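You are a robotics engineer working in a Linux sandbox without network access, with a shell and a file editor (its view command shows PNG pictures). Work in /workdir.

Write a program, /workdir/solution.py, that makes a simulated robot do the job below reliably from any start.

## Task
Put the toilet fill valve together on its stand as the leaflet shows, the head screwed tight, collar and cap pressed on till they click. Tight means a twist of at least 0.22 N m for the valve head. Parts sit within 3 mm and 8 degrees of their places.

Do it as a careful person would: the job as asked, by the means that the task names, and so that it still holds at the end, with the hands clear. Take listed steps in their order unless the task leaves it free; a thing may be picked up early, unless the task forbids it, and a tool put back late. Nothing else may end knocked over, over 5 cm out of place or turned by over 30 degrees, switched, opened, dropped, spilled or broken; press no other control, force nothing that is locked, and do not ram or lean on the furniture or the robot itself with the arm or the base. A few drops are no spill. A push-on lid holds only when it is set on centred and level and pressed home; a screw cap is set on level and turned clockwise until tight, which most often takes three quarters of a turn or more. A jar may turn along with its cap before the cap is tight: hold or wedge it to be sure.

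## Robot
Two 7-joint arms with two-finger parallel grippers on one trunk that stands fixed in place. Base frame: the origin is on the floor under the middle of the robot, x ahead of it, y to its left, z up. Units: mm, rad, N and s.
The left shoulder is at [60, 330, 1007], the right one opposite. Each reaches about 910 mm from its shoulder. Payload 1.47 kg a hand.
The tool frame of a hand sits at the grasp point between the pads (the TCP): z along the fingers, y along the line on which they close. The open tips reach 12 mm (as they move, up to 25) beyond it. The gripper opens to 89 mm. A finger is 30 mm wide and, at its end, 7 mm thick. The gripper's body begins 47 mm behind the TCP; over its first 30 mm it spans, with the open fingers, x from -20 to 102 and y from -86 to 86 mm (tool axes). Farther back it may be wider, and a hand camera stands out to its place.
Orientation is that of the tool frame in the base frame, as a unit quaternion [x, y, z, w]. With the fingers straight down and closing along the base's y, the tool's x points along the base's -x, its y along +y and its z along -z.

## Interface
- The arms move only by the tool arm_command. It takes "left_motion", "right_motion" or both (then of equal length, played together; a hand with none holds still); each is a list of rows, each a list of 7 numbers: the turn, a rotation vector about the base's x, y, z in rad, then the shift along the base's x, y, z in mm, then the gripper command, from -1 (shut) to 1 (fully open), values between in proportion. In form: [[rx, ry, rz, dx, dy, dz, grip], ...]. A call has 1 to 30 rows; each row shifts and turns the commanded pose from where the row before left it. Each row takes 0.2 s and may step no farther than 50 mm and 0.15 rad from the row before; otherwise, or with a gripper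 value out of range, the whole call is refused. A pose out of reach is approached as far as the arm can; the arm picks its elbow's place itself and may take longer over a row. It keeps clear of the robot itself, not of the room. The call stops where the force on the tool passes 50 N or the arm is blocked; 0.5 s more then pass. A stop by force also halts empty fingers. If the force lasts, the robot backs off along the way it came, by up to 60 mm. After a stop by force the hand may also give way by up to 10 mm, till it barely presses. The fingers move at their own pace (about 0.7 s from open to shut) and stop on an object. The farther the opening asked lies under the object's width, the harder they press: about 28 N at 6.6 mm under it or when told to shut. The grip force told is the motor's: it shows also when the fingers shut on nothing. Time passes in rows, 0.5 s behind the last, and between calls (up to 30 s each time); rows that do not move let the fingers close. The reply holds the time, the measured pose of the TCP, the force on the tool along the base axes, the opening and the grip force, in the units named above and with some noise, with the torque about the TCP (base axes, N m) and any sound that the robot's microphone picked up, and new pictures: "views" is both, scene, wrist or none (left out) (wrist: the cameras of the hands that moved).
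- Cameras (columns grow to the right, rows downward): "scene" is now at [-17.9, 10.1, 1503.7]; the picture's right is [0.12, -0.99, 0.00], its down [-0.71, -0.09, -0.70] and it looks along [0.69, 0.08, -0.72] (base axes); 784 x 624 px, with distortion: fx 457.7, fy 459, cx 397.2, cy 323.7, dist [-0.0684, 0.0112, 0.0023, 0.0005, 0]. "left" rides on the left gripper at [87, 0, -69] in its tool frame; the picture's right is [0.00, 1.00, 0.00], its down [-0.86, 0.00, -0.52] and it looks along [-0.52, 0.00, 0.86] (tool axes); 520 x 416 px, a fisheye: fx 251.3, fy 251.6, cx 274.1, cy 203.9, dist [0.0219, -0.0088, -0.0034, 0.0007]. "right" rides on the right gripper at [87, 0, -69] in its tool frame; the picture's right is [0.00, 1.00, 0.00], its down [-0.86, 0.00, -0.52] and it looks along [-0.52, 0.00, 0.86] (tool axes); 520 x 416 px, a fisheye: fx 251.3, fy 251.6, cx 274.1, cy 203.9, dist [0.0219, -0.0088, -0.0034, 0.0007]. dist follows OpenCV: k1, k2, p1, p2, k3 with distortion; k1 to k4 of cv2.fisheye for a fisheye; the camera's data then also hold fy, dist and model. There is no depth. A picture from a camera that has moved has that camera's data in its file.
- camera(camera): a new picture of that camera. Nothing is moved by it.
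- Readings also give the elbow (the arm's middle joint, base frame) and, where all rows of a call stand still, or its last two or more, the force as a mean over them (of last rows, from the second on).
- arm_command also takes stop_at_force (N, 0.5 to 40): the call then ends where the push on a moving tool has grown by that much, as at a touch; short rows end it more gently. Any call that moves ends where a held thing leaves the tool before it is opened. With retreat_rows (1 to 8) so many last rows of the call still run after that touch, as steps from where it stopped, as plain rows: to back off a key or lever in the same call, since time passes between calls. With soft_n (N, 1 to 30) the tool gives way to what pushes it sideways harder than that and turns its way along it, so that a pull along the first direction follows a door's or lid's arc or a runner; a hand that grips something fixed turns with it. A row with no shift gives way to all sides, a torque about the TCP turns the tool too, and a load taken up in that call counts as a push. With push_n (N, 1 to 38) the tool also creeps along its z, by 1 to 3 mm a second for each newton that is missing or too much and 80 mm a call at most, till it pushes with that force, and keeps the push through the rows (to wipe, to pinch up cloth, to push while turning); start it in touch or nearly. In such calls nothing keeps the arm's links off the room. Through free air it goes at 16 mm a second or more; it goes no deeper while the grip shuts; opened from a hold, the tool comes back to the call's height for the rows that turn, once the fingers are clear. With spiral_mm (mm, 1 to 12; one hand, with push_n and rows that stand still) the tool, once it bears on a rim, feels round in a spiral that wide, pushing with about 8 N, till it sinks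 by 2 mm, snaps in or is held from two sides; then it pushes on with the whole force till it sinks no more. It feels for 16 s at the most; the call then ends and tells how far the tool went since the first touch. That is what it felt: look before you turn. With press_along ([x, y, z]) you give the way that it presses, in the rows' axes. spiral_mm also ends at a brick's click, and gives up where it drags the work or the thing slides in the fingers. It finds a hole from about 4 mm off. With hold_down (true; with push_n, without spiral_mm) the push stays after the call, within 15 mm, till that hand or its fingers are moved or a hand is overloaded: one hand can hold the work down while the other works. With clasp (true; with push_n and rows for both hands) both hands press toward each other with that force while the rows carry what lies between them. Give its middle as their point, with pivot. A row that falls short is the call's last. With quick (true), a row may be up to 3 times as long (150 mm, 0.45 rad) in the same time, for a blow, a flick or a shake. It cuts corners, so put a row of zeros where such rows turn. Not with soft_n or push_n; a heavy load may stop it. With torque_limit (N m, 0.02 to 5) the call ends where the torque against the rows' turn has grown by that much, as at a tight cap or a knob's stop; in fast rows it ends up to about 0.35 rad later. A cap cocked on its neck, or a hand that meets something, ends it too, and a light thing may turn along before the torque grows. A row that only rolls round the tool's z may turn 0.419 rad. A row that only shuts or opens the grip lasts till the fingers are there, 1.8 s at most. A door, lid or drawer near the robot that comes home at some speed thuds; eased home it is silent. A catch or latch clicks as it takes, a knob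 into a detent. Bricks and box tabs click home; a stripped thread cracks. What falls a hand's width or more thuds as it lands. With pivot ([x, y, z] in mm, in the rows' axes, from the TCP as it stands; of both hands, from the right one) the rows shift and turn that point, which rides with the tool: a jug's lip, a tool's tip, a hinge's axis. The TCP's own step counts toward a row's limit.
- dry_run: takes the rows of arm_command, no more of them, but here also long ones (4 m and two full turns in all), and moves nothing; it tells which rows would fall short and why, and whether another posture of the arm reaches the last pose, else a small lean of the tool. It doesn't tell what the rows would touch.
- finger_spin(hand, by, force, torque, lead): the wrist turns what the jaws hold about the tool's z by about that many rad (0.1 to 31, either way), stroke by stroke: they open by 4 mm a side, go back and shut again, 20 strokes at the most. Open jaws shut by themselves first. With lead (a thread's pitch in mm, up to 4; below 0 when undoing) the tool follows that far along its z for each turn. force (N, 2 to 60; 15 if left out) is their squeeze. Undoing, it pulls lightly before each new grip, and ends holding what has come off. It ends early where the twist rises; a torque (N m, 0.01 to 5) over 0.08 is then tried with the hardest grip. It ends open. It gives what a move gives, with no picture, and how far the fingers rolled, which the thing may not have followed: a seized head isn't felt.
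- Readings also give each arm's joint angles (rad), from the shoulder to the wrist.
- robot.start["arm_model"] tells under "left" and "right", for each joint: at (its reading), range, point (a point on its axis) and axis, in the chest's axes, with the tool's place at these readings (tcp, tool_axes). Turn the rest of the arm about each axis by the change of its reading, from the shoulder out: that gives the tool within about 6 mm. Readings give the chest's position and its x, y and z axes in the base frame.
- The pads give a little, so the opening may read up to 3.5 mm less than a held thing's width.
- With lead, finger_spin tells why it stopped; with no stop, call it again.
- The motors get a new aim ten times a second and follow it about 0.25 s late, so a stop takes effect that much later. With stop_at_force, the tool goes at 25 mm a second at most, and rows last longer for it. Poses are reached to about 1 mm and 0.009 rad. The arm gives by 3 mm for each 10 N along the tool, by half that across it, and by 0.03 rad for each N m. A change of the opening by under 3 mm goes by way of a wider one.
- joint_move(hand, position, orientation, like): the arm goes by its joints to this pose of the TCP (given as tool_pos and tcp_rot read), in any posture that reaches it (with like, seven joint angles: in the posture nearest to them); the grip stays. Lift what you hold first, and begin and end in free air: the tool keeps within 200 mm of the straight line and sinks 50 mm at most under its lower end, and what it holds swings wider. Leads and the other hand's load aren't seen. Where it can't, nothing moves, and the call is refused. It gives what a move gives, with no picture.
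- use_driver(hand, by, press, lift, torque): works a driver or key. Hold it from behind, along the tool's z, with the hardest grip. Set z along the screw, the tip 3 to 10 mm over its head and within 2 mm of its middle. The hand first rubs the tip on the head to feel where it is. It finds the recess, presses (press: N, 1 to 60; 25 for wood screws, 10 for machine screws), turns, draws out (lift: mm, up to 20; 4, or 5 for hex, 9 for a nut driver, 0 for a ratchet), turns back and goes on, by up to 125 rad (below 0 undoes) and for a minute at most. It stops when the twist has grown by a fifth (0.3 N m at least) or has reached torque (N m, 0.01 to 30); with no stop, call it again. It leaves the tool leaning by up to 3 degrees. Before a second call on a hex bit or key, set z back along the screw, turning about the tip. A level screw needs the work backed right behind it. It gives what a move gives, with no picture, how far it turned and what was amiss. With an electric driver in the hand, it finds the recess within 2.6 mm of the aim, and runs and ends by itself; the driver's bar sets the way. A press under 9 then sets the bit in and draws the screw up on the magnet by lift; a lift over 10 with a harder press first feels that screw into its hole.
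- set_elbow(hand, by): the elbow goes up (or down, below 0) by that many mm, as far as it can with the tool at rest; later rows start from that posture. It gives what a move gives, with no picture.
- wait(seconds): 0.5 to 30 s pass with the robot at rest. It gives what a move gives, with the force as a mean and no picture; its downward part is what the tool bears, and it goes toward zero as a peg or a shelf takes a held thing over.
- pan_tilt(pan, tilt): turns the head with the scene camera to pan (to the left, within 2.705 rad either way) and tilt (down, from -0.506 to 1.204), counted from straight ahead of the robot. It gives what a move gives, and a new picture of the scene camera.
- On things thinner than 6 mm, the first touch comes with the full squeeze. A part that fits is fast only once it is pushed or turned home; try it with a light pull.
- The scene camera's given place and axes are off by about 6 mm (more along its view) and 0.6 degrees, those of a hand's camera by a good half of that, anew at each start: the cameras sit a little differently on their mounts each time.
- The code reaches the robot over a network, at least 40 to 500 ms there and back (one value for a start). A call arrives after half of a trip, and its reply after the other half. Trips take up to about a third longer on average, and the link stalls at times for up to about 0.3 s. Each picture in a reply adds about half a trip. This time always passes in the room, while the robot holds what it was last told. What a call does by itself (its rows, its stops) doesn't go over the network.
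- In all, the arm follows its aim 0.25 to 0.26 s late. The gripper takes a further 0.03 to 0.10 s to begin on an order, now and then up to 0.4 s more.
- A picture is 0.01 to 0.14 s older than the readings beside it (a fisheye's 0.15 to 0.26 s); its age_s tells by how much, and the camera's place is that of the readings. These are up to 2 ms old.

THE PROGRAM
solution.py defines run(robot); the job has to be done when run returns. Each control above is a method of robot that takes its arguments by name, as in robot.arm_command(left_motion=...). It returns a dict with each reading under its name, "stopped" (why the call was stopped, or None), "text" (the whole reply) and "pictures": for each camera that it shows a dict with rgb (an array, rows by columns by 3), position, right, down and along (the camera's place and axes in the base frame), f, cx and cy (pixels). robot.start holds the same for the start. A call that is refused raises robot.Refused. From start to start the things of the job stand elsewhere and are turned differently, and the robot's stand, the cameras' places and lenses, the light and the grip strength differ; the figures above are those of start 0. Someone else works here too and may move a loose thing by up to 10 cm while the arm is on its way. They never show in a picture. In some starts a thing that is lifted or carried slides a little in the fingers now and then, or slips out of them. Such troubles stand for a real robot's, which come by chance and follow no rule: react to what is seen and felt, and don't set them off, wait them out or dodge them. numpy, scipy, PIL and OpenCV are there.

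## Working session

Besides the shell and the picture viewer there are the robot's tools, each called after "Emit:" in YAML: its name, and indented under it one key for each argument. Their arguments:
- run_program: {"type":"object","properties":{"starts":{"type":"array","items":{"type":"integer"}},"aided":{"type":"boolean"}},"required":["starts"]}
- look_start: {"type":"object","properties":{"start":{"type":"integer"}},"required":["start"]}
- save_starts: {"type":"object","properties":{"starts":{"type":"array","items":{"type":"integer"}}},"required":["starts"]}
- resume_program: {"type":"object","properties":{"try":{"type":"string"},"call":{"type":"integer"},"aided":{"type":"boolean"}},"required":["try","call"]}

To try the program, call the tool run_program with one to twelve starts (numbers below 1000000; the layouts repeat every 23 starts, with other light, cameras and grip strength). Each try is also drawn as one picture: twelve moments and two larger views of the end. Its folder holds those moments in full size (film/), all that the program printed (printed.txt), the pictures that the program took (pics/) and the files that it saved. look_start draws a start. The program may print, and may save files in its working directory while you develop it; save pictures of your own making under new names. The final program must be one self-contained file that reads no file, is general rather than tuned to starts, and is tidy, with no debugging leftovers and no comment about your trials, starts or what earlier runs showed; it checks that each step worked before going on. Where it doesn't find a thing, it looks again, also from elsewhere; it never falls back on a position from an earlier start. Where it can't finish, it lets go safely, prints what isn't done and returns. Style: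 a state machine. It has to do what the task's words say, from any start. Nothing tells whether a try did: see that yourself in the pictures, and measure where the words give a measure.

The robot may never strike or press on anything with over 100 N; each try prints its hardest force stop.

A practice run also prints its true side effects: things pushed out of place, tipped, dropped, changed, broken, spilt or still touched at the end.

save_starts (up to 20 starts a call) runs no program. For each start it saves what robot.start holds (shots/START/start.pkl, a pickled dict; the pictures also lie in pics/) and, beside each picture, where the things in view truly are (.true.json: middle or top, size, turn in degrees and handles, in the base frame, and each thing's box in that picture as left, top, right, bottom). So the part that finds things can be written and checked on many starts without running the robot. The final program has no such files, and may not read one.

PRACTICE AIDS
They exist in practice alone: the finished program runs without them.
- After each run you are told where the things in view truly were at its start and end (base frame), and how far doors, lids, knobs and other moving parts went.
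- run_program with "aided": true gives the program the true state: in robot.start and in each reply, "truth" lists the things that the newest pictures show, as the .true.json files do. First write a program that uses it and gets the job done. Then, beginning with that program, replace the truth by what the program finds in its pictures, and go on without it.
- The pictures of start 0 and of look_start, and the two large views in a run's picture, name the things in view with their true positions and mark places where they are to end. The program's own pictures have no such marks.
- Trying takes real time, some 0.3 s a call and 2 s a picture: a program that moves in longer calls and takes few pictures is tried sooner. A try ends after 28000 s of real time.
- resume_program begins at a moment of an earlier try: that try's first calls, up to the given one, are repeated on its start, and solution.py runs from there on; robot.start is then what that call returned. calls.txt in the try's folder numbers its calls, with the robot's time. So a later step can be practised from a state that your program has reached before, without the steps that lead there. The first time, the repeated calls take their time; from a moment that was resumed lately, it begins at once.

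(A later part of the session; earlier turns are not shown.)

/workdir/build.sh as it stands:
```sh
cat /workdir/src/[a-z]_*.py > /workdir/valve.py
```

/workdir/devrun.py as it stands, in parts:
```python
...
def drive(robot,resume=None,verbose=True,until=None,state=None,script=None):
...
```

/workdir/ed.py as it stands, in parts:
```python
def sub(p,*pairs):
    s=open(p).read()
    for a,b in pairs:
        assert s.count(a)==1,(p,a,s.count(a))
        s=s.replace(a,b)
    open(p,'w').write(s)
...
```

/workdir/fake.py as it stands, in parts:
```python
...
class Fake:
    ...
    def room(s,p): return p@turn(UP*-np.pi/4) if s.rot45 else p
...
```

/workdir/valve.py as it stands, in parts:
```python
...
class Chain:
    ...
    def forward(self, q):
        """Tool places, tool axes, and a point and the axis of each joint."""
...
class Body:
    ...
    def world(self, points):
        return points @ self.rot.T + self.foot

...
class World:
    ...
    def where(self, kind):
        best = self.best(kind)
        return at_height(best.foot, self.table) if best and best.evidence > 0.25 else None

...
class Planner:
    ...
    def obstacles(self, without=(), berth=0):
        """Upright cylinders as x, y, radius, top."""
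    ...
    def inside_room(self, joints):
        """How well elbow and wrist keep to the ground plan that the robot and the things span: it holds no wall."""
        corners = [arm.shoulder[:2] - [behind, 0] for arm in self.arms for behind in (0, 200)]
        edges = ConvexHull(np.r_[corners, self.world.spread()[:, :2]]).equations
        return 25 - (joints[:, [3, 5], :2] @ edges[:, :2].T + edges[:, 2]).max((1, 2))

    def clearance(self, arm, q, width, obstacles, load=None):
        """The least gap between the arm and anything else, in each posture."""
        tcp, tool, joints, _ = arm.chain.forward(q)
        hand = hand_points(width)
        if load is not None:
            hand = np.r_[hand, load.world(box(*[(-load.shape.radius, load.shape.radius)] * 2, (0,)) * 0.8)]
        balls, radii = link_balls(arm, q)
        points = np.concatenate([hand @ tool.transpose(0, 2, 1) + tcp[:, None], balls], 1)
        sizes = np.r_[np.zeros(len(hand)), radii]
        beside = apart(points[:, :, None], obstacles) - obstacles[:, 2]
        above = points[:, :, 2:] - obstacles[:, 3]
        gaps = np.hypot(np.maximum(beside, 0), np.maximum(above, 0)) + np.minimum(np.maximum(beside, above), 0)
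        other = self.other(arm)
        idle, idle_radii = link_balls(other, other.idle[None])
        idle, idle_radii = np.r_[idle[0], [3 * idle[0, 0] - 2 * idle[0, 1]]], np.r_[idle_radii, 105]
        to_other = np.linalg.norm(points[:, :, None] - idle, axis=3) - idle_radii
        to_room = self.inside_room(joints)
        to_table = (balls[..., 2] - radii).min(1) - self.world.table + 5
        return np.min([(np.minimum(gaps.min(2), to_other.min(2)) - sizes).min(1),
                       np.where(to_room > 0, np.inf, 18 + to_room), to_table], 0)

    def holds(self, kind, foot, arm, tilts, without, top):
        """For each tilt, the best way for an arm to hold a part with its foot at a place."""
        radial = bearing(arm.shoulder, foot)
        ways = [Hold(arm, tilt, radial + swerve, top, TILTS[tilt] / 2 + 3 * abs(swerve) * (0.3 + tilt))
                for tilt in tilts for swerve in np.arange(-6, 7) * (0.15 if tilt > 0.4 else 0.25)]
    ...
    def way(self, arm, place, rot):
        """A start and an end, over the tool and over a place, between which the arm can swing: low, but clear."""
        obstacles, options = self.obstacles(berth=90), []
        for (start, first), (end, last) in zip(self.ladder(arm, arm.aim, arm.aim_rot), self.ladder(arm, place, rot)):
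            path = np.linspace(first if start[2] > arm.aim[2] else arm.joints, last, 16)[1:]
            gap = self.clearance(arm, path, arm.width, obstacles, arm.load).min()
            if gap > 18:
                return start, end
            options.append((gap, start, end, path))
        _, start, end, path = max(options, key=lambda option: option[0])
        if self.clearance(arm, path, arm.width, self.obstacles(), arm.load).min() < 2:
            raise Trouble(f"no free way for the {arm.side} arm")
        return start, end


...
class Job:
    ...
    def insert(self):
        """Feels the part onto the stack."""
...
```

```bash
cd /workdir; cat devrun.py fake.py why.py ed.py brief.sh calls.sh last.sh views.py
```

```text
"""development wrapper: logs, saves views and job states; not part of the final program"""
import sys,pickle,io,time,zlib,os,traceback
sys.path.insert(0,'/workdir')
import valve
from valve import *
np.set_printoptions(precision=2,suppress=True,linewidth=220)
KINDS={k.name:k for k in THINGS}; SHAPES={k.name:k.shape for k in THINGS}
TN={'stand':'valve stand'}
class Spy:
    def __init__(s,robot):
        s.r=robot; s.start=robot.start; s.Refused=robot.Refused; s.n=0; s.truth={}; s.fresh={}; s.t=0; s.verbose=True
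        s.see(robot.start)
    def see(s,rep):
        if rep.get('truth') is not None and rep.get('pictures'):
            s.fresh={t['name']:t for t in rep['truth']}
            for n,t in s.fresh.items():
                o=s.truth.get(n)
                if o and np.linalg.norm(np.subtract(o['centre'],t['centre'])[:2])>4 and t['centre'][2]<790 or o and n=='valve stand' and apart(o['centre'],t['centre'])>4: print('      [truth] moved',n,o['centre'],'->',t['centre'],'tilt',t['tilt'])
            s.truth.update(s.fresh)
    def __getattr__(s,name):
        f=getattr(s.r,name)
        def g(**kw):
            s.n+=1
            try: rep=f(**kw)
            except s.Refused as e: print('   REFUSED',name,e); raise
            s.t=rep.get('time',s.t); s.see(rep); s.last=rep
            side=kw.get('hand') or ('left' if 'left_motion' in kw else 'right' if 'right_motion' in kw else None)
            side=s.side=side or getattr(s,'side',None)
            heard=[l for l in rep['text'].split('\n') if l.startswith('heard')]
            if side and side+'_tool_pos' in rep and (s.verbose or rep['stopped'] or heard):
                rows=np.array(kw.get(side+'_motion',[[0]*7]))
                opt={k:v for k,v in kw.items() if k in('stop_at_force','torque_limit','views')}
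                print(f"    #{s.n} {s.t:.0f} {side[0]} {name[:1]} d={rows[:,3:6].sum(0).round(1)} r={rows[:,2].sum():.2f} p={rep[side+'_tool_pos']} F={rep.get(side+'_mean force',rep[side+'_force'])} Tz={rep[side+'_wrist_torque'][2]} w={rep[side+'_grip_width']}",*opt.values(),*heard,('STOP '+rep['stopped'][:70]) if rep['stopped'] else '', rep[side+'_joint angles'] if name[0]=='j' else '')
            return rep
        return g
class P(pickle.Pickler):
    def persistent_id(s,o):
        if isinstance(o,Kind): return ('k',o.name)
        if isinstance(o,Shape): return ('s',[n for n,x in SHAPES.items() if x is o][0])
        if isinstance(o,Spy): return ('r',)
        if isinstance(o,dict) and 'pictures' in o: return ('d',{k:v for k,v in o.items() if k not in('pictures','truth','arm_model')})
class U(pickle.Unpickler):
    spy=None
    def persistent_load(s,i): return KINDS[i[1]] if i[0]=='k' else SHAPES[i[1]] if i[0]=='s' else i[1] if i[0]=='d' else s.spy
def dumps(o): b=io.BytesIO(); P(b).dump(o); return b.getvalue()
def loads(b,spy=None): u=U(io.BytesIO(b)); u.spy=spy; return u.load()
def err(spy,kind,foot,rot=None):
    t=spy.fresh.get(TN.get(kind.name,kind.name))
    if t is None or foot is None: return ''
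    c=foot+(np.eye(3) if rot is None else rot)[:,2]*kind.shape.height/2
    return f"err={(c-t['centre']).round(1)} tilt={t['tilt']}"
def instrument(spy,job,log):
    look=Arm.look
    def look2(arm):
        v=look(arm); pic=dict(spy.last['pictures'][arm.side]); pic['rgb']=cv2.imencode('.png',pic['rgb'])[1]
        log['views'].append(dict(n=spy.n,state=log['now'],pic=pic,side=arm.side,job=dumps(job),truth=spy.fresh)); return v
    Arm.look=look2
    obs=World.observe
    def obs2(w,view,kinds,*a,**k):
        r=obs(w,view,kinds,*a,**k)
        def d(kk):
            b=w.best(kk); t=spy.truth.get(TN.get(kk.name,kk.name))
            if b is None: return f"{kk.name.split()[-1]}:-"
            return f"{kk.name.split()[-1]}{'*' if kk in r else ''}:{b.evidence:.1f}/"+(f"{apart(b.foot,t['centre']):.0f}" if t else f"{b.foot[0]:.0f},{b.foot[1]:.0f}")
        print('   observe',' '.join(d(kk) for kk in kinds)); return r
    World.observe=obs2
    def wrap(owner,name,fmt):
        if not hasattr(owner,name): return
        f=getattr(owner,name)
        def g(*a,**k):
            r=f(*a,**k); print('  ',name,fmt(r,*a)); return r
        setattr(owner,name,g)
    wrap(valve,'calibrate',lambda r,*a:f"{len(a[0])} views mount={(r[0]*[57.3,57.3,57.3,1,1,1]).round(2)} foot={r[1]} misfit={r[2]:.2f} "+err(spy,STAND,r[1]))
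    wrap(valve,'fit_held',lambda r,v,b,*a:f"shift={r[0].foot-b.foot} lean={np.degrees(np.arccos(min(1,r[0].rot[2,2]))):.1f} support={r[1]:.2f} "+err(spy,job.part,r[0].foot,r[0].rot))
    wrap(World,'height_on_stand',lambda r,w,v,k,*a:f"{k.name} {r} stand "+err(spy,STAND,w.where(STAND))+f" true={spy.fresh.get(k.name)}")
    wrap(Job,'plan',lambda r,j:f"{j.part.name} {j.take.arm.side} tilt={j.take.tilt} az={j.take.azimuth:.2f}->{j.give.azimuth:.2f} cost={j.take.cost:.1f}+{j.give.cost:.1f} spot={j.spot}")
    wrap(Planner,'stroke',lambda r,p:f"{r[0].arm.side} tilt={r[0].tilt} sweep={r[1]:.1f}")
    loc=valve.locate
    def loc2(view,bodies,others,reach):
        r=loc(view,bodies,others,reach)
        if sys._getframe(1).f_code.co_name not in('sightings',): print(f"   locate shift={r[0]-bodies[0].foot} support={r[1]:.2f}",err(spy,STAND,r[0]))
        return r
    valve.locate=loc2
def drive(robot,resume=None,verbose=True,until=None,state=None,script=None):
    import importlib
    spy=Spy(robot); spy.verbose=verbose; log=dict(views=[],states={},now='')
    if resume:
        old=pickle.load(open(f'/workdir/runs/{resume[0]}/log.pkl','rb')); name,blob=old['states'][resume[1]]
        job=loads(blob,spy); spy.n=resume[1]; st=getattr(job,state or name)
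    else: job=Job(spy); st=job.begin
    instrument(spy,job,log); t0=time.time()
    real=sys.stdout; sys.stdout=open('log.txt','w')
    try:
        if script: script(job,spy); st=None
        while st:
            log['now']=st.__name__; log['states'][spy.n]=log['states'].get(spy.n) or (st.__name__,dumps(job))
            print(f"== {st.__name__} [{job.todo[0].name if job.todo else ''}] call {spy.n} t={spy.t:.0f} real={time.time()-t0:.0f} cpu={time.process_time():.0f}")
            if until and until(job,st.__name__): break
            st=job.step(st) if hasattr(job,'step') else st()
    except Exception: traceback.print_exc(file=sys.stdout)
    finally:
        pickle.dump(log,open('log.pkl','wb')); sys.stdout.close(); sys.stdout=real
        L=open('log.txt').read().split('\n')
        from collections import Counter
        print(dict(Counter(l[:60] for l in L if l.startswith(('Setback','Trace','Not done','The fill')))))
"""kinematic stand-in with truth for perception: finds dead ends of planner and state machine"""
from dev import *
import valve,io,contextlib,collections
class Refused(Exception): pass
class Fake:
    Refused=Refused
    def __init__(s,layout,seed,moves,drops):
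        s.rng=np.random.default_rng(seed); st=pickle.load(open(f'shots/{layout}/start.pkl','rb')); s.start=st
        T=layouts.layout(layout); s.T=T
        s.foot={k:at_height(T['valve stand' if k is STAND else k.name]['centre'],740) for k in THINGS}
        s.rot45=layout in(14,19); s.on={}; s.held=None; s.turned=0; s.heard=''; s.moves=moves; s.drops=drops; s.notes=[]; s.n=0
        s.a={}
        for side in('left','right'):
            c=Chain(st,side); q=np.array(st[side+'_joint angles']); p,R,_,_=c.forward(q[None])
            s.a[side]=dict(c=c,q=q,aim=p[0],R=R[0],p=p[0],w=88.6,F=0)
        s.start={**st,**s.reply(),'pictures':{'scene':'scene'}}; s.worst=(99,''); s.elbow=1e9
    def room(s,p): return p@turn(UP*-np.pi/4) if s.rot45 else p
    def reply(s,stopped=None):
        r=dict(stopped=stopped,text=s.heard); s.heard=''
        for side,a in s.a.items():
            r.update({side+'_tool_pos':a['p'],side+'_tcp_rot':Rotation.from_matrix(a['R']).as_quat(),side+'_joint angles':a['q'],side+'_grip_width':a['w'],side+'_force':UP*a['F'],side+'_wrist_torque':np.zeros(3)})
        return r
    def free_place(s,k,near,dist):
        for _ in range(200):
            p=near+heading(s.rng.uniform(0,7))*s.rng.uniform(dist/2,dist); r=s.room(p)
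            if 525+k.shape.radius<r[0]<850 and -400<r[1]<380 and not(r[0]>790-k.shape.radius and abs(r[1]-s.room(np.array(s.T.get('leaflet',{'centre':[0,900,0]})['centre']))[1])<200) and all(apart(p,f)>k.shape.radius+o.shape.radius+25 for o,f in s.foot.items() if o is not k and o not in s.on): return at_height(p,740)
    def place(s,k): return s.foot[STAND]+UP*s.on[k] if k in s.on else s.foot[k]
    def check(s,side,qs,what):
        a=s.a[side]; tcp,tool,j,_=a['c'].forward(qs); s.elbow=min(s.elbow,s.room(j[:,3])[:,1].min())
        pts=(hand_points(a['w'])@tool.transpose(0,2,1)+tcp[:,None]).reshape(-1,3)
        for k in THINGS:
            if s.held and s.held[0] is k: continue
            f=s.place(k)
            for r,lo,hi in ([(58,0,20),(12,0,165)] if k is STAND else [(6,0,17)] if k is SEAL else [(k.shape.radius,0,k.shape.height)]):
                g=np.maximum(apart(pts,f)-r,np.maximum(pts[:,2]-f[2]-hi,f[2]+lo-pts[:,2])).min()
                if g<-2.5 and g<s.worst[0]: s.worst=(round(g,1),f'{what} {k.name} in {s.state}')
    def joint_move(s,hand,position,orientation,like):
        a=s.a[hand]; s.n+=1; R=Rotation.from_quat(orientation).as_matrix(); q=np.array(like)
        p,t,_,_=a['c'].forward(q[None])
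        if np.linalg.norm(p[0]-position)>3: raise Refused('unreachable')
        s.check(hand,np.linspace(a['q'],q,12),'swing'); a.update(q=q,aim=np.array(position),p=np.array(position),R=R)
        if s.held and s.held[1]==hand:
            s.foot[s.held[0]]=a['p']+R@s.held[2]
            if s.rng.random()<s.drops:
                k=s.held[0]; p=s.free_place(k,s.foot[k],70)
                if p is not None: s.foot[k]=p; s.held=None; a['w']=0; s.notes.append('drop '+k.name.split()[-1])
        if s.rng.random()<s.moves:
            ks=[k for k in PARTS if k not in s.on and not(s.held and s.held[0] is k)]; k=STAND if s.rng.random()<0.5 or not ks else ks[0]
            p=s.free_place(k,s.foot[k],100)
            if p is not None and min(apart(p,x['p']) if x['p'][2]<990 else 999 for x in s.a.values())>(150 if k is STAND else 0): s.foot[k]=p; s.notes.append('move '+k.name.split()[-1])
        return s.reply()
    def wait(s,seconds): s.n+=1; return s.reply()
    def camera(s,camera): s.n+=1; return dict(pictures={camera:camera})
    def arm_command(s,stop_at_force=None,torque_limit=None,**kw):
        (name,rows),=kw.items(); side=name.split('_')[0]; a=s.a[side]; s.n+=1; stopped=None; poses=[]
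        for row in np.array(rows):
            a['aim']=a['aim']+row[3:6]; a['R']=turn(row[:3])@a['R']; a['p']=a['aim'].copy(); a['F']=0
            if s.held and s.held[1]==side:
                k=s.held[0]; f=a['p']+a['R']@s.held[2]; over=apart(f,s.foot[STAND])<6
                floor=740+(s.on.get(k,k.rest) if over else 0)
                if f[2]<floor:
                    a['F']=(floor-f[2])*1.1; a['p'][2]+=floor-f[2]
                    if over and k.fixing=='click' and a['F']>12 and s.on.get(k)!=k.seat: s.heard='heard: snap'; s.on[k]=k.seat
                    if stop_at_force and a['F']>stop_at_force: stopped='force'
                s.foot[k]=a['p']+a['R']@s.held[2]
                if k is HEAD and k in s.on:
                    s.turned=min(19,s.turned-row[2]); s.on[k]=158-6*s.turned/19
                    if torque_limit and s.turned>=19: stopped='torque'
            poses.append((a['p'],a['R']))
            if stopped: a['aim']=a['p'].copy(); a['F']=0; break
        poses=poses[::-3][::-1]; q,easy=a['c'].inverse(*zip(*poses)); p=a['c'].forward(q)[0]
        if np.linalg.norm(p[-1]-a['p'])>3: s.notes.append('SHORT '+s.state); stopped='short'; a['aim']=p[-1].copy(); a['p']=p[-1].copy()
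        s.check(side,q,'slide'); a['q']=q[-1]; w=(rows[-1][6]+1)*44.5
        if s.held and s.held[1]==side:
            k=s.held[0]
            if w>k.width:
                s.held=None; a['w']=w; a['F']=0
                if apart(s.foot[k],s.foot[STAND])<6: s.on.setdefault(k,k.rest)
                else: s.foot[k][2]=740
        else:
            a['w']=w
            for k in PARTS[::-1]:
                if w<1 and np.linalg.norm(s.place(k)+UP*grasp_offset(k,0.85)[1]-a['p'])<16: s.held=(k,side,(s.place(k)-a['p'])@a['R']); a['w']=k.width; break
        return s.reply(stopped)
R=None
class FView:
    def __init__(s,pic,mount=None,arm=None): s.arm=arm
    def sees(s,p):
        if s.arm is None: return True
        d=(p-s.arm.place)@s.arm.rot-[87,0,-69]; c=unit(d)@[-0.52,0,0.86]; down=unit(d)@[-0.86,0,-0.52]
        return c>np.cos(0.85) and down<0.6 and np.linalg.norm(d)<520
valve.View=FView
def observe(w,view,kinds,held=(),rough=False):
    out=[]
    for k in kinds:
        there=k not in R.on and not(R.held and R.held[0] is k)
        if there and view.sees(R.foot[k]): w.note(k,R.foot[k].copy()); out.append(k)
        elif w.where(k) is not None and view.sees(w.where(k)): w.note(k,None)
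    return out
World.observe=observe
World.height_on_stand=lambda w,v,k,lo,hi: float(np.clip(R.on[k],lo,hi)) if k in R.on and lo-2<R.on[k]<hi+2 and apart(w.where(STAND),R.foot[STAND])<6 else None
valve.locate=lambda v,b,o,reach:(R.foot[STAND].copy(),0.9) if apart(b[0].foot,R.foot[STAND])<reach else (b[0].foot,0.1)
valve.fit_held=lambda v,b,*a:(b,0.9)
valve.calibrate=lambda v,f,b,t:(np.zeros(6),R.foot[STAND].copy(),0.2)
def trial(args,verbose=False):
    global R
    R=Fake(*args); job=Job(R); st=job.begin; out=io.StringIO(); n=0
    with contextlib.redirect_stdout(sys.stdout if verbose else out):
        while st:
            R.state=st.__name__; n+=1
            if verbose: print(R.state,job.todo[0].name if job.todo else '',job.arm.side,job.arm.aim,job.world.where(STAND),R.notes[-1:])
            st=job.step(st)
    c=collections.Counter(l[9:60] for l in out.getvalue().split('\n') if l.startswith('Set'))
    return f"{args[:2]} {'ok  ' if not job.todo else 'FAIL '+job.todo[0].name} steps={n} calls={R.n} elbow={R.elbow:.0f} {R.worst if R.worst[0]<0 else ''} {dict(collections.Counter(R.notes)) or ''} {dict(c) or ''}",job
def one(a): return trial(a)[0]
if __name__=='__main__':
    import multiprocessing as mp
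    seed,moves,drops=int(sys.argv[1]),float(sys.argv[2]),float(sys.argv[3])
    if len(sys.argv)>4: print(trial((int(sys.argv[4]),seed*100+int(sys.argv[4]),moves,drops),True)[0])
    else:
        with mp.Pool(2) as p:
            for r in p.imap(one,[(l,seed*100+l,moves,drops) for l in range(23)]): print(r,flush=True)
from fake import *
way=Planner.way
def w2(P,arm,place,rot):
    try: return way(P,arm,place,rot)
    except Trouble:
        obstacles=P.obstacles(berth=90)
        print('from',arm.aim,'to',place,arm.joints,'stand',P.world.where(STAND),P.other(arm).aim)
        for level in P.world.table+np.arange(90,HIGH+100,90):
            start,end=(at_height(p,max(p[2],level)) for p in (arm.aim,place))
            q,easy=arm.chain.inverse([start,end],[arm.aim_rot,rot])
            path=np.linspace(q[0] if level>arm.aim[2] else arm.joints,q[1],16)
            print(level,easy,q[1],P.clearance(arm,path,arm.width,obstacles,arm.load).round()[::3],P.clearance(arm,path,arm.width,obstacles[:1],arm.load).round()[::3])
        sys.exit()
Planner.way=w2
seed=int(sys.argv[1]); l=int(sys.argv[4])
trial((l,seed*100+l,float(sys.argv[2]),float(sys.argv[3])),True)
def sub(p,*pairs):
    s=open(p).read()
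    for a,b in pairs:
        assert s.count(a)==1,(p,a,s.count(a))
        s=s.replace(a,b)
    open(p,'w').write(s)
def between(p,a,b,new):
    s=open(p).read(); i=s.index(a); j=s.index(b,i) if b else len(s); open(p,'w').write(s[:i]+new+s[j:])
A,B,C,D,E,F,G=('/workdir/src/'+n+'.py' for n in 'a_base b_arm c_view d_things e_world f_plan g_job'.split())
# brief.sh RUN [width]: states and notes, no moves
d=$(ls -d /workdir/runs/$1 | tail -1); f=$d/log.txt; [ -f $f ] || f=$d/printed.txt
grep -v '^    #' $f | sed 's/ real=.*//; s/true={.name.: .[a-z ]*., .centre.: /true=/; s/, .size.*tilt.:/ tilt/; s/, .foot_top_z.*//' | cut -c1-${2:-150}
# calls.sh RUN from to: all lines between two calls
d=$(ls -d /workdir/runs/$1 | tail -1); f=$d/log.txt; [ -f $f ] || f=$d/printed.txt
awk -v a=$2 -v b=$3 '/^    #/{n=substr($1,2)+0} n>=a&&n<=b' $f | sed 's/STOP stopped in row/STOP/; s/(.* hand): the force on the tool changed.*//; s/ r=0.00//; s/ r=-0.00//; s/ real=.*//; s/true={.name.: .[a-z ]*., .centre.: /true=/; s/, .size.*tilt.:/ tilt/; s/, .foot_top_z.*//; s/  */ /g' | cut -c1-${4:-150}
d=$(ls -d /workdir/runs/* | tail -1); echo $d; cut -c1-${1:-190} $d/printed.txt | sed 's/STOP stopped in row/STOP/; s/(.* hand): the force on the tool changed.*//; s/ r=0.00//; s/ r=-0.00//'
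from dev import *
import devrun,glob
def load(run):
    d=glob.glob(f'/workdir/runs/{run}*')[0]
    log=pickle.load(open(d+'/log.pkl','rb')); out=[]
    for r in log['views']:
        out.append(r)
    return out
def opened(r):
    job=devrun.loads(r['job']); arm=[a for a in job.arms if a.side==r['side']][0]
    pic=dict(r['pic']); pic['rgb']=cv2.imdecode(pic['rgb'],-1)
    return job,arm,View(pic,arm.mount,arm)
def true_foot(r,kind,table=740):
    t=r['truth'].get('valve stand' if kind is STAND else kind.name)
    return None if t is None else np.array([*t['centre'][:2],t['foot_top_z'][0]-740+table])
if __name__=='__main__':
    ims=[]
    for r in load(sys.argv[1]):
        if r['state'] not in sys.argv[2].split(','): continue
        job,arm,view=opened(r); W=job.world
        f=true_foot(r,STAND,W.table)
        bodies=W.stack_bodies(f if f is not None else W.where(STAND))+([arm.carried()] if arm.load else [])
        if r['state'] in('grasp','approach'): bodies=[Body(job.part.shape,W.where(job.part))]
        im=draw(view,bodies,size=420); cv2.putText(im,f"{r['n']} {r['state']}",(5,20),0,0.6,(255,255,0),2); ims.append(im)
    sheet(ims,cols=min(len(ims),int(sys.argv[3]) if len(sys.argv)>3 else 3))
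```

```bash
cd /workdir; export OMP_NUM_THREADS=1; python why.py 1 0.08 0.1 10 2>&1 | tail -30; python why.py 0 0 0 10 2>&1 | tail -20
```

```text
begin cone washer left [ 442.5   136.51 1007.52] None []
search cone washer left [ 479.66  349.29 1257.1 ] [ 576. -226.  740.] []
choose cone washer right [ 536.79 -233.9   950.  ] [ 576. -226.  740.] ['move washer']
approach cone washer right [ 536.79 -233.9   950.  ] [ 576. -226.  740.] ['move washer']
choose cone washer left [679.84 358.49 940.  ] [ 576. -226.  740.] ['move washer']
search cone washer left [679.84 358.49 940.  ] [ 576. -226.  740.] ['move washer']
from [679.84 358.49 940.  ] to [ 464.14  215.33 1202.1 ] [-0.05  0.36  0.    2.35  0.   -0.67 -0.  ] stand [ 576. -226.  740.] [ 471.82 -247.   1257.1 ]
830.0 [ True  True] [ 0.28 -0.41  0.    1.88 -0.    1.32  0.  ] [-73. -56. -32.  -4. 308. 286.] [-73. -56. -32.  -4. 308. 286.]
920.0 [ True  True] [ 0.28 -0.41  0.    1.88 -0.    1.32  0.  ] [-73. -56. -32.  -4. 308. 286.] [-73. -56. -32.  -4. 308. 286.]
1010.0 [ True  True] [ 0.28 -0.41  0.    1.88 -0.    1.32  0.  ] [-73. -53. -28.  -2. 307. 286.] [-73. -53. -28.  -2. 307. 286.]
1100.0 [ True  True] [ 0.28 -0.41  0.    1.88 -0.    1.32  0.  ] [-73. -49. -24.   1. 305. 286.] [-73. -49. -24.   1. 305. 286.]
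approach valve seal right [ 576.   -226.    968.46] [ 576. -226.  740.] []
grasp valve seal right [527.53 -31.68 940.  ] [ 576. -226.  740.] []
offer valve seal right [527.53 -31.68 822.48] [ 576. -226.  740.] []
insert valve seal right [ 465.8  -248.22  978.18] [ 576. -226.  740.] []
lower valve seal right [ 563.82 -228.45  952.98] [ 576. -226.  740.] []
release valve seal right [ 563.82 -228.45  952.48] [ 576. -226.  740.] []
inspect valve seal right [ 465.8  -248.22  978.18] [ 576. -226.  740.] []
next_part valve seal right [ 465.8  -248.22  978.18] [ 576. -226.  740.] []
choose valve cap right [ 465.8  -248.22  978.18] [ 576. -226.  740.] []
approach valve cap right [ 465.8  -248.22  978.18] [ 576. -226.  740.] []
grasp valve cap left [805.75 -96.71 940.  ] [ 576. -226.  740.] []
offer valve cap left [805.75 -96.71 822.08] [ 576. -226.  740.] []
insert valve cap left [ 500.73 -144.88  977.78] [ 576. -226.  740.] []
lower valve cap left [ 568.75 -218.19  952.58] [ 576. -226.  740.] []
press valve cap left [ 568.75 -218.19  949.08] [ 576. -226.  740.] []
release valve cap left [ 568.75 -218.19  935.51] [ 576. -226.  740.] []
inspect valve cap left [ 500.73 -144.88  977.78] [ 576. -226.  740.] []
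next_part valve cap left [ 500.73 -144.88  977.78] [ 576. -226.  740.] []
finish  left [ 500.73 -144.88  977.78] [ 576. -226.  740.] []
The fill valve is put together.
```

```bash
cd /workdir; export OMP_NUM_THREADS=1; python - <<'E'
from ed import *
sub(F,('''    def clearance(self, arm, q, width, obstacles, load=None):
        """The least gap between the arm and anything else, in each posture."""
        tcp, tool, joints, _ = arm.chain.forward(q)
''','''    def gaps(self, arm, q, width, obstacles, load=None):
        """The least gap between the arm and the things, the table or the other arm, in each posture."""
        tcp, tool, _, _ = arm.chain.forward(q)
'''),
('''        to_room = self.inside_room(joints)
        to_table = (balls[..., 2] - radii).min(1) - self.world.table + 5
        return np.min([(np.minimum(gaps.min(2), to_other.min(2)) - sizes).min(1),
                       np.where(to_room > 0, np.inf, 18 + to_room), to_table], 0)
''','''        to_table = (balls[..., 2] - radii).min(1) - self.world.table + 5
        return np.minimum((np.minimum(gaps.min(2), to_other.min(2)) - sizes).min(1), to_table)

    def clearance(self, arm, q, width, obstacles):
        """The gaps of these postures, but less where the arm reaches out into the unknown room."""
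        to_room = self.inside_room(arm.chain.forward(q)[2])
        return np.minimum(self.gaps(arm, q, width, obstacles), np.where(to_room > 0, np.inf, 18 + to_room))
'''),
('gap = self.clearance(arm, path, arm.width, obstacles, arm.load).min()','gap = self.gaps(arm, path, arm.width, obstacles, arm.load).min()'),
('if self.clearance(arm, path, arm.width, self.obstacles(), arm.load).min() < 2:','if self.gaps(arm, path, arm.width, self.obstacles(), arm.load).min() < 2:'))
E
sed -i 's/P.clearance(/P.gaps(/g' why.py
sh build.sh; cat > solution.py <<'E'
import sys; sys.path.insert(0,'/workdir')
import devrun
def run(robot): devrun.drive(robot)
E
timeout 550 python fake.py 1 0.08 0.1 | cut -c1-220
```

```text
(0, 100) ok   steps=79 calls=396 elbow=-377  {'move washer': 1, 'move cup': 1, 'move stand': 2} 
(1, 101) ok   steps=85 calls=414 elbow=-456  {'move washer': 1, 'drop head': 1} {'the valve head is not in the fingers as it should b': 1}
(2, 102) ok   steps=85 calls=407 elbow=-370  {'move cup': 2, 'drop cap': 1, 'move stand': 1} {'the valve cap is not in the fingers as it should be': 1}
(3, 103) ok   steps=95 calls=480 elbow=-420  {'move washer': 2, 'drop washer': 1, 'drop cup': 1} {'the cone washer is not in the fingers as it should ': 1, 'the float cup is not in the fingers as it should be': 1}
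(4, 104) ok   steps=76 calls=369 elbow=-366  {'move washer': 1} 
(5, 105) ok   steps=76 calls=377 elbow=-393   
(6, 106) ok   steps=82 calls=425 elbow=-443  {'move stand': 1, 'move washer': 2} 
(7, 107) ok   steps=95 calls=514 elbow=-365  {'move stand': 2, 'drop cup': 1} {'the float cup is not in the fingers as it should be': 1}
(8, 108) ok   steps=84 calls=444 elbow=-361  {'move stand': 1, 'move washer': 1, 'move seal': 1} 
(9, 109) ok   steps=85 calls=420 elbow=-367  {'drop cup': 1, 'move head': 1} {'the float cup is not in the fingers as it should be': 1}
(10, 110) ok   steps=81 calls=390 elbow=-375  {'move washer': 3} 
(11, 111) ok   steps=117 calls=643 elbow=-427  {'move stand': 3, 'drop washer': 1, 'drop filter': 1, 'drop cap': 1} {'the cone washer is not in the fingers as it should ': 1, 'the stand has been moved out of reach.': 1, 
(12, 112) ok   steps=88 calls=428 elbow=-495  {'move stand': 1, 'drop cap': 1} {'the valve cap is not in the fingers as it should be': 1}
(13, 113) ok   steps=79 calls=407 elbow=-467  {'move stand': 1, 'move washer': 1} 
(14, 114) ok   steps=95 calls=451 elbow=-246  {'move washer': 1, 'move stand': 2, 'drop washer': 1, 'drop cup': 1} {'the cone washer is not in the fingers as it should ': 1, 'the float cup is not in the fingers as it sho
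(15, 115) ok   steps=91 calls=445 elbow=-378  {'drop washer': 1, 'move stand': 1, 'drop head': 1} {'the cone washer is not in the fingers as it should ': 1, 'the valve head is not in the fingers as it should b': 1}
(16, 116) ok   steps=97 calls=532 elbow=-472  {'move head': 1, 'move stand': 2, 'move seal': 1, 'drop cap': 1} {'the valve cap is not in the fingers as it should be': 1}
(17, 117) ok   steps=80 calls=410 elbow=-425  {'move washer': 3} 
(18, 118) ok   steps=101 calls=474 elbow=-369  {'move washer': 1, 'move collar': 1, 'drop cup': 2, 'move head': 1, 'move seal': 1, 'drop seal': 1, 'move cap': 1} {'the float cup is not in the fingers as it should be': 2,
(19, 119) ok   steps=96 calls=443 elbow=-242  {'move washer': 1, 'drop collar': 1, 'move stand': 4, 'drop cap': 1} {'the lock collar is not in the fingers as it should ': 1, 'the valve head is not where it was.': 1, 'the
(20, 120) ok   steps=80 calls=407 elbow=-438  {'move stand': 2, 'move seal': 1} 
(21, 121) ok   steps=90 calls=474 elbow=-481  {'move washer': 2, 'move stand': 2, 'move collar': 1, 'drop collar': 1, 'move head': 1} {'the lock collar is not in the fingers as it should ': 1}
(22, 122) ok   steps=83 calls=406 elbow=-358  {'move washer': 1, 'move cup': 1, 'move filter': 1, 'move seal': 1} 
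```

Emit:
run_program:
  starts: [6,12,14,10]
  aided: true

```text
start 6: the program ran to its end; ended at 804 s after 447 calls; force stops 0; side effects: none; picture: runs/028_start6/film.png
truly, at the start (base frame, mm): valve stand middle [699.0, -78.0, 822.0], turned -171.0 degrees; cone washer middle [834.0, -61.0, 747.0], turned -150.0 degrees; float cup middle [685.0, 187.0, 765.0], turned -147.0 degrees; inlet filter middle [565.0, 86.0, 755.0], turned -29.0 degrees; valve seal middle [588.0, -78.0, 749.0], turned -31.0 degrees; lock collar middle [570.0, 252.0, 748.0], turned 160.0 degrees; valve head middle [552.0, -244.0, 757.0], turned 69.0 degrees; valve cap middle [737.0, -359.0, 754.0], turned 72.0 degrees; filter holder middle [595.0, -165.0, 748.0], turned -90.0 degrees
truly, at the end (base frame, mm): valve stand middle [700.0, -77.0, 822.0], turned -173.0 degrees; cone washer middle [700.0, -77.0, 767.0], turned 172.0 degrees; float cup middle [700.0, -77.0, 816.0], turned -169.0 degrees; inlet filter middle [700.0, -77.0, 899.0], turned -38.0 degrees; valve head middle [700.0, -77.0, 909.0], turned 60.0 degrees; valve cap middle [700.0, -77.0, 930.0], turned 97.0 degrees
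{'Setback: a finger met something beside the cone washer.': 2, 'Setback: the left arm was stopped: stopped (left hand): the ': 1, 'The fill valve is put together.': 1}

start 12: the program ran to its end; ended at 642 s after 386 calls; force stops 0; side effects: none; picture: runs/028_start12/film.png
truly, at the start (base frame, mm): valve stand middle [670.0, -154.0, 822.0], turned -91.0 degrees; cone washer middle [821.0, -185.0, 747.0], turned 128.0 degrees; float cup middle [692.0, 86.0, 765.0], turned 165.0 degrees; inlet filter middle [689.0, -425.0, 755.0], turned 151.0 degrees; valve seal middle [566.0, -123.0, 749.0], turned 43.0 degrees; lock collar middle [712.0, -8.0, 748.0], turned 96.0 degrees; valve head middle [605.0, -5.0, 757.0], turned 62.0 degrees; valve cap middle [796.0, -387.0, 754.0], turned -176.0 degrees; filter holder middle [595.0, -265.0, 748.0], turned -90.0 degrees
truly, at the end (base frame, mm): valve stand middle [673.0, -149.0, 822.0], turned -96.0 degrees; cone washer middle [674.0, -150.0, 767.0], turned 122.0 degrees; float cup middle [674.0, -149.0, 816.0], turned 142.0 degrees; inlet filter middle [674.0, -149.0, 899.0], turned 171.0 degrees; valve seal middle [673.0, -149.0, 928.0], turned 29.0 degrees; lock collar middle [673.0, -149.0, 783.0], turned 64.0 degrees; valve head middle [673.0, -149.0, 909.0], turned 24.0 degrees; valve cap middle [673.0, -149.0, 930.0], turned -154.0 degrees
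{'Setback: the cone washer is not in the fingers as it should ': 1, 'The fill valve is put together.': 1}

start 14: the program ran to its end; ended at 892 s after 474 calls; force stops 0; side effects: none; picture: runs/028_start14/film.png
truly, at the start (base frame, mm): valve stand middle [561.0, -445.0, 822.0], turned 127.0 degrees; cone washer middle [615.0, -344.0, 747.0], turned 117.0 degrees; float cup middle [613.0, -167.0, 765.0], turned -7.0 degrees; inlet filter middle [693.0, -304.0, 755.0], turned 144.0 degrees; valve seal middle [410.0, -661.0, 749.0], turned 5.0 degrees; lock collar middle [695.0, -216.0, 748.0], turned 160.0 degrees; valve head middle [370.0, -562.0, 757.0], turned 76.0 degrees; valve cap middle [258.0, -596.0, 754.0], turned 118.0 degrees; filter holder middle [410.0, -431.0, 748.0], turned -135.0 degrees
truly, at the end (base frame, mm): valve stand middle [569.0, -443.0, 822.0], turned 119.0 degrees; cone washer middle [569.0, -442.0, 767.0], turned 115.0 degrees; float cup middle [569.0, -444.0, 816.0], turned -43.0 degrees; inlet filter middle [569.0, -443.0, 899.0], turned 124.0 degrees; valve seal middle [569.0, -442.0, 928.0], turned 36.0 degrees; lock collar middle [569.0, -443.0, 783.0], turned 129.0 degrees; valve head middle [569.0, -443.0, 909.0], turned 74.0 degrees; valve cap middle [569.0, -443.0, 930.0], turned 156.0 degrees
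{'Setback: the valve cap has moved in the fingers.': 1, 'The fill valve is put together.': 1}

start 10: the program ran to its end; ended at 867 s after 546 calls; force stops 0; side effects: fv filter on the floor; picture: runs/028_start10/film.png
truly, at the start (base frame, mm): valve stand middle [576.0, -226.0, 822.0], turned 113.0 degrees; cone washer middle [691.0, 359.0, 747.0], turned 47.0 degrees; float cup middle [645.0, 164.0, 765.0], turned 22.0 degrees; inlet filter middle [715.0, -75.0, 755.0], turned 166.0 degrees; valve seal middle [538.0, -25.0, 749.0], turned 12.0 degrees; lock collar middle [579.0, 47.0, 748.0], turned -151.0 degrees; valve head middle [684.0, 62.0, 757.0], turned -37.0 degrees; valve cap middle [815.0, -102.0, 754.0], turned -117.0 degrees; filter holder middle [595.0, -65.0, 748.0], turned -90.0 degrees
truly, at the end (base frame, mm): valve stand middle [576.0, -226.0, 822.0], turned 113.0 degrees; cone washer middle [577.0, -226.0, 767.0], turned -2.0 degrees; float cup middle [576.0, -225.0, 816.0], turned -9.0 degrees; inlet filter middle [370.0, 106.0, 9.0], turned -170.0 degrees; valve seal middle [538.0, -25.0, 749.0], turned 12.0 degrees; lock collar middle [576.0, -226.0, 783.0], turned -170.0 degrees; valve head middle [684.0, 62.0, 757.0], turned -37.0 degrees; valve cap middle [815.0, -102.0, 754.0], turned -117.0 degrees
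{'Setback: the left arm was stopped: stopped (left hand): the ': 1, 'Not done: inlet filter, valve head, valve seal, valve cap.': 1}
```

```bash
cd /workdir; sh brief.sh 028_start10 170 | sed -n '/inlet filter/,$p' | head -70
```

```text
== choose [inlet filter] call 153 t=273
   plan inlet filter left tilt=1.1 az=-0.56->-0.82 cost=0.0+0.0 spot=None
== approach [inlet filter] call 153 t=273
   observe stand:1.5/1 holder:2.0/2 filter*:2.0/1 head:2.0/2 seal:2.0/1 cap*:2.0/0
   plan inlet filter left tilt=1.1 az=-0.55->-0.82 cost=0.0+0.0 spot=None
== grasp [inlet filter] call 157 t=277
   observe filter*:2.0/1
== offer [inlet filter] call 168 t=296
Setback: the left arm was stopped: stopped (left hand): the held thing left the tool; the commanded pose is now the measured one.
== recover [inlet filter] call 170 t=300
== review [inlet filter] call 173 t=304
      [truth] moved inlet filter [715.0, -75.0, 755.0] -> [370.0, 106.0, 9.0] tilt 79
   observe stand*:2.0/1
== inspect [inlet filter] call 177 t=308
   height_on_stand inlet filter None stand err=[-0.6  0.  -0.2] tilt=0 true=[370.0, 106.0, 9.0] tilt 79
   observe stand*:2.0/1 holder*:2.0/10 filter:- head:2.0/2 seal:2.0/1 cap*:2.0/0
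== choose [inlet filter] call 179 t=310
== search [inlet filter] call 179 t=310
   observe stand:2.0/1 holder:2.0/10 filter:- head:2.0/2 seal:2.0/1 cap:2.0/0
   observe stand:2.0/1 holder*:2.0/1 filter*:0.1/767 head*:2.0/2 seal*:2.0/2 cap*:2.0/3
   observe stand*:2.0/1 holder*:2.0/2 filter:- head*:2.0/1 seal*:2.0/1 cap*:2.0/0
   observe stand*:2.0/0 holder*:2.0/1 filter:- head*:2.0/0 seal*:2.0/0 cap*:2.0/1
   observe stand*:2.0/0 holder*:2.0/1 filter:- head*:2.0/0 seal*:2.0/0 cap*:2.0/2
== review [inlet filter] call 196 t=337
   observe stand*:2.0/0
== inspect [inlet filter] call 200 t=342
   height_on_stand inlet filter None stand err=[ 0.1 -0.5 -0.2] tilt=0 true=[370.0, 106.0, 9.0] tilt 79
   observe stand*:2.0/1 holder*:2.0/1 filter:- head*:2.0/1 seal*:2.0/0 cap*:2.0/1
== choose [inlet filter] call 202 t=344
== search [inlet filter] call 202 t=344
   observe stand:2.0/1 holder:2.0/1 filter:- head:2.0/1 seal:2.0/0 cap:2.0/1
   observe stand:2.0/1 holder*:2.0/1 filter*:0.1/768 head*:2.0/5 seal*:2.0/2 cap*:2.0/3
   observe stand*:2.0/1 holder*:2.0/2 filter:- head*:2.0/1 seal*:2.0/1 cap*:2.0/0
   observe stand*:2.0/0 holder*:2.0/1 filter:- head*:2.0/0 seal*:2.0/0 cap*:2.0/1
   observe stand*:2.0/0 holder*:2.0/1 filter:- head*:2.0/0 seal*:2.0/0 cap*:2.0/1
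== review [inlet filter] call 219 t=371
   observe stand*:2.0/1
== inspect [inlet filter] call 223 t=376
   height_on_stand inlet filter None stand err=[ 0.2 -0.5 -0.2] tilt=0 true=[370.0, 106.0, 9.0] tilt 79
   observe stand*:2.0/1 holder*:2.0/1 filter:- head*:2.0/1 seal*:2.0/0 cap*:2.0/2
== choose [inlet filter] call 225 t=378
== search [inlet filter] call 225 t=378
   observe stand:2.0/1 holder:2.0/1 filter:- head:2.0/1 seal:2.0/0 cap:2.0/2
   observe stand:2.0/1 holder*:2.0/1 filter*:0.1/766 head*:2.0/4 seal*:2.0/2 cap*:2.0/3
   observe stand*:2.0/1 holder*:2.0/1 filter:- head*:2.0/1 seal*:2.0/1 cap*:2.0/1
   observe stand*:2.0/0 holder*:2.0/1 filter:- head*:2.0/1 seal*:2.0/1 cap*:2.0/1
   observe stand*:2.0/0 holder*:2.0/1 filter:- head*:2.0/1 seal*:2.0/0 cap*:2.0/1
== review [inlet filter] call 242 t=404
   observe stand*:2.0/0
== inspect [inlet filter] call 246 t=410
   height_on_stand inlet filter None stand err=[ 0.1 -0.5 -0.2] tilt=0 true=[370.0, 106.0, 9.0] tilt 79
   observe stand*:2.0/0 holder*:2.0/1 filter:- head*:2.0/1 seal*:2.0/1 cap*:2.0/2
== choose [inlet filter] call 248 t=412
== search [inlet filter] call 248 t=412
   observe stand:2.0/0 holder:2.0/1 filter:- head:2.0/1 seal:2.0/1 cap:2.0/2
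   observe stand:2.0/0 holder*:2.0/1 filter*:0.1/767 head*:2.0/5 seal*:2.0/2 cap*:2.0/3
   observe stand*:2.0/1 holder*:2.0/2 filter:- head*:2.0/1 seal*:2.0/1 cap*:2.0/0
   observe stand*:2.0/0 holder*:2.0/1 filter:- head*:2.0/0 seal*:2.0/0 cap*:2.0/1
   observe stand*:2.0/0 holder*:2.0/1 filter:- head*:2.0/0 seal*:2.0/0 cap*:2.0/1
== review [inlet filter] call 265 t=439
   observe stand*:2.0/1
== inspect [inlet filter] call 269 t=444
   height_on_stand inlet filter None stand err=[ 0.4 -0.5 -0.2] tilt=0 true=[370.0, 106.0, 9.0] tilt 79
   observe stand*:2.0/1 holder*:2.0/1 filter:- head*:2.0/1 seal*:2.0/0 cap*:2.0/2
== choose [inlet filter] call 271 t=446
== search [inlet filter] call 271 t=446
   observe stand:2.0/1 holder:2.0/1 filter:- head:2.0/1 seal:2.0/0 cap:2.0/2
   observe stand:2.0/1 holder*:2.0/1 filter*:0.1/767 head*:2.0/5 seal*:2.0/2 cap*:2.0/3
   observe stand*:2.0/1 holder*:2.0/2 filter:- head*:2.0/1 seal*:2.0/1 cap*:2.0/0
   observe stand*:2.0/0 holder*:2.0/1 filter:- head*:2.0/1 seal*:2.0/1 cap*:2.0/1
```

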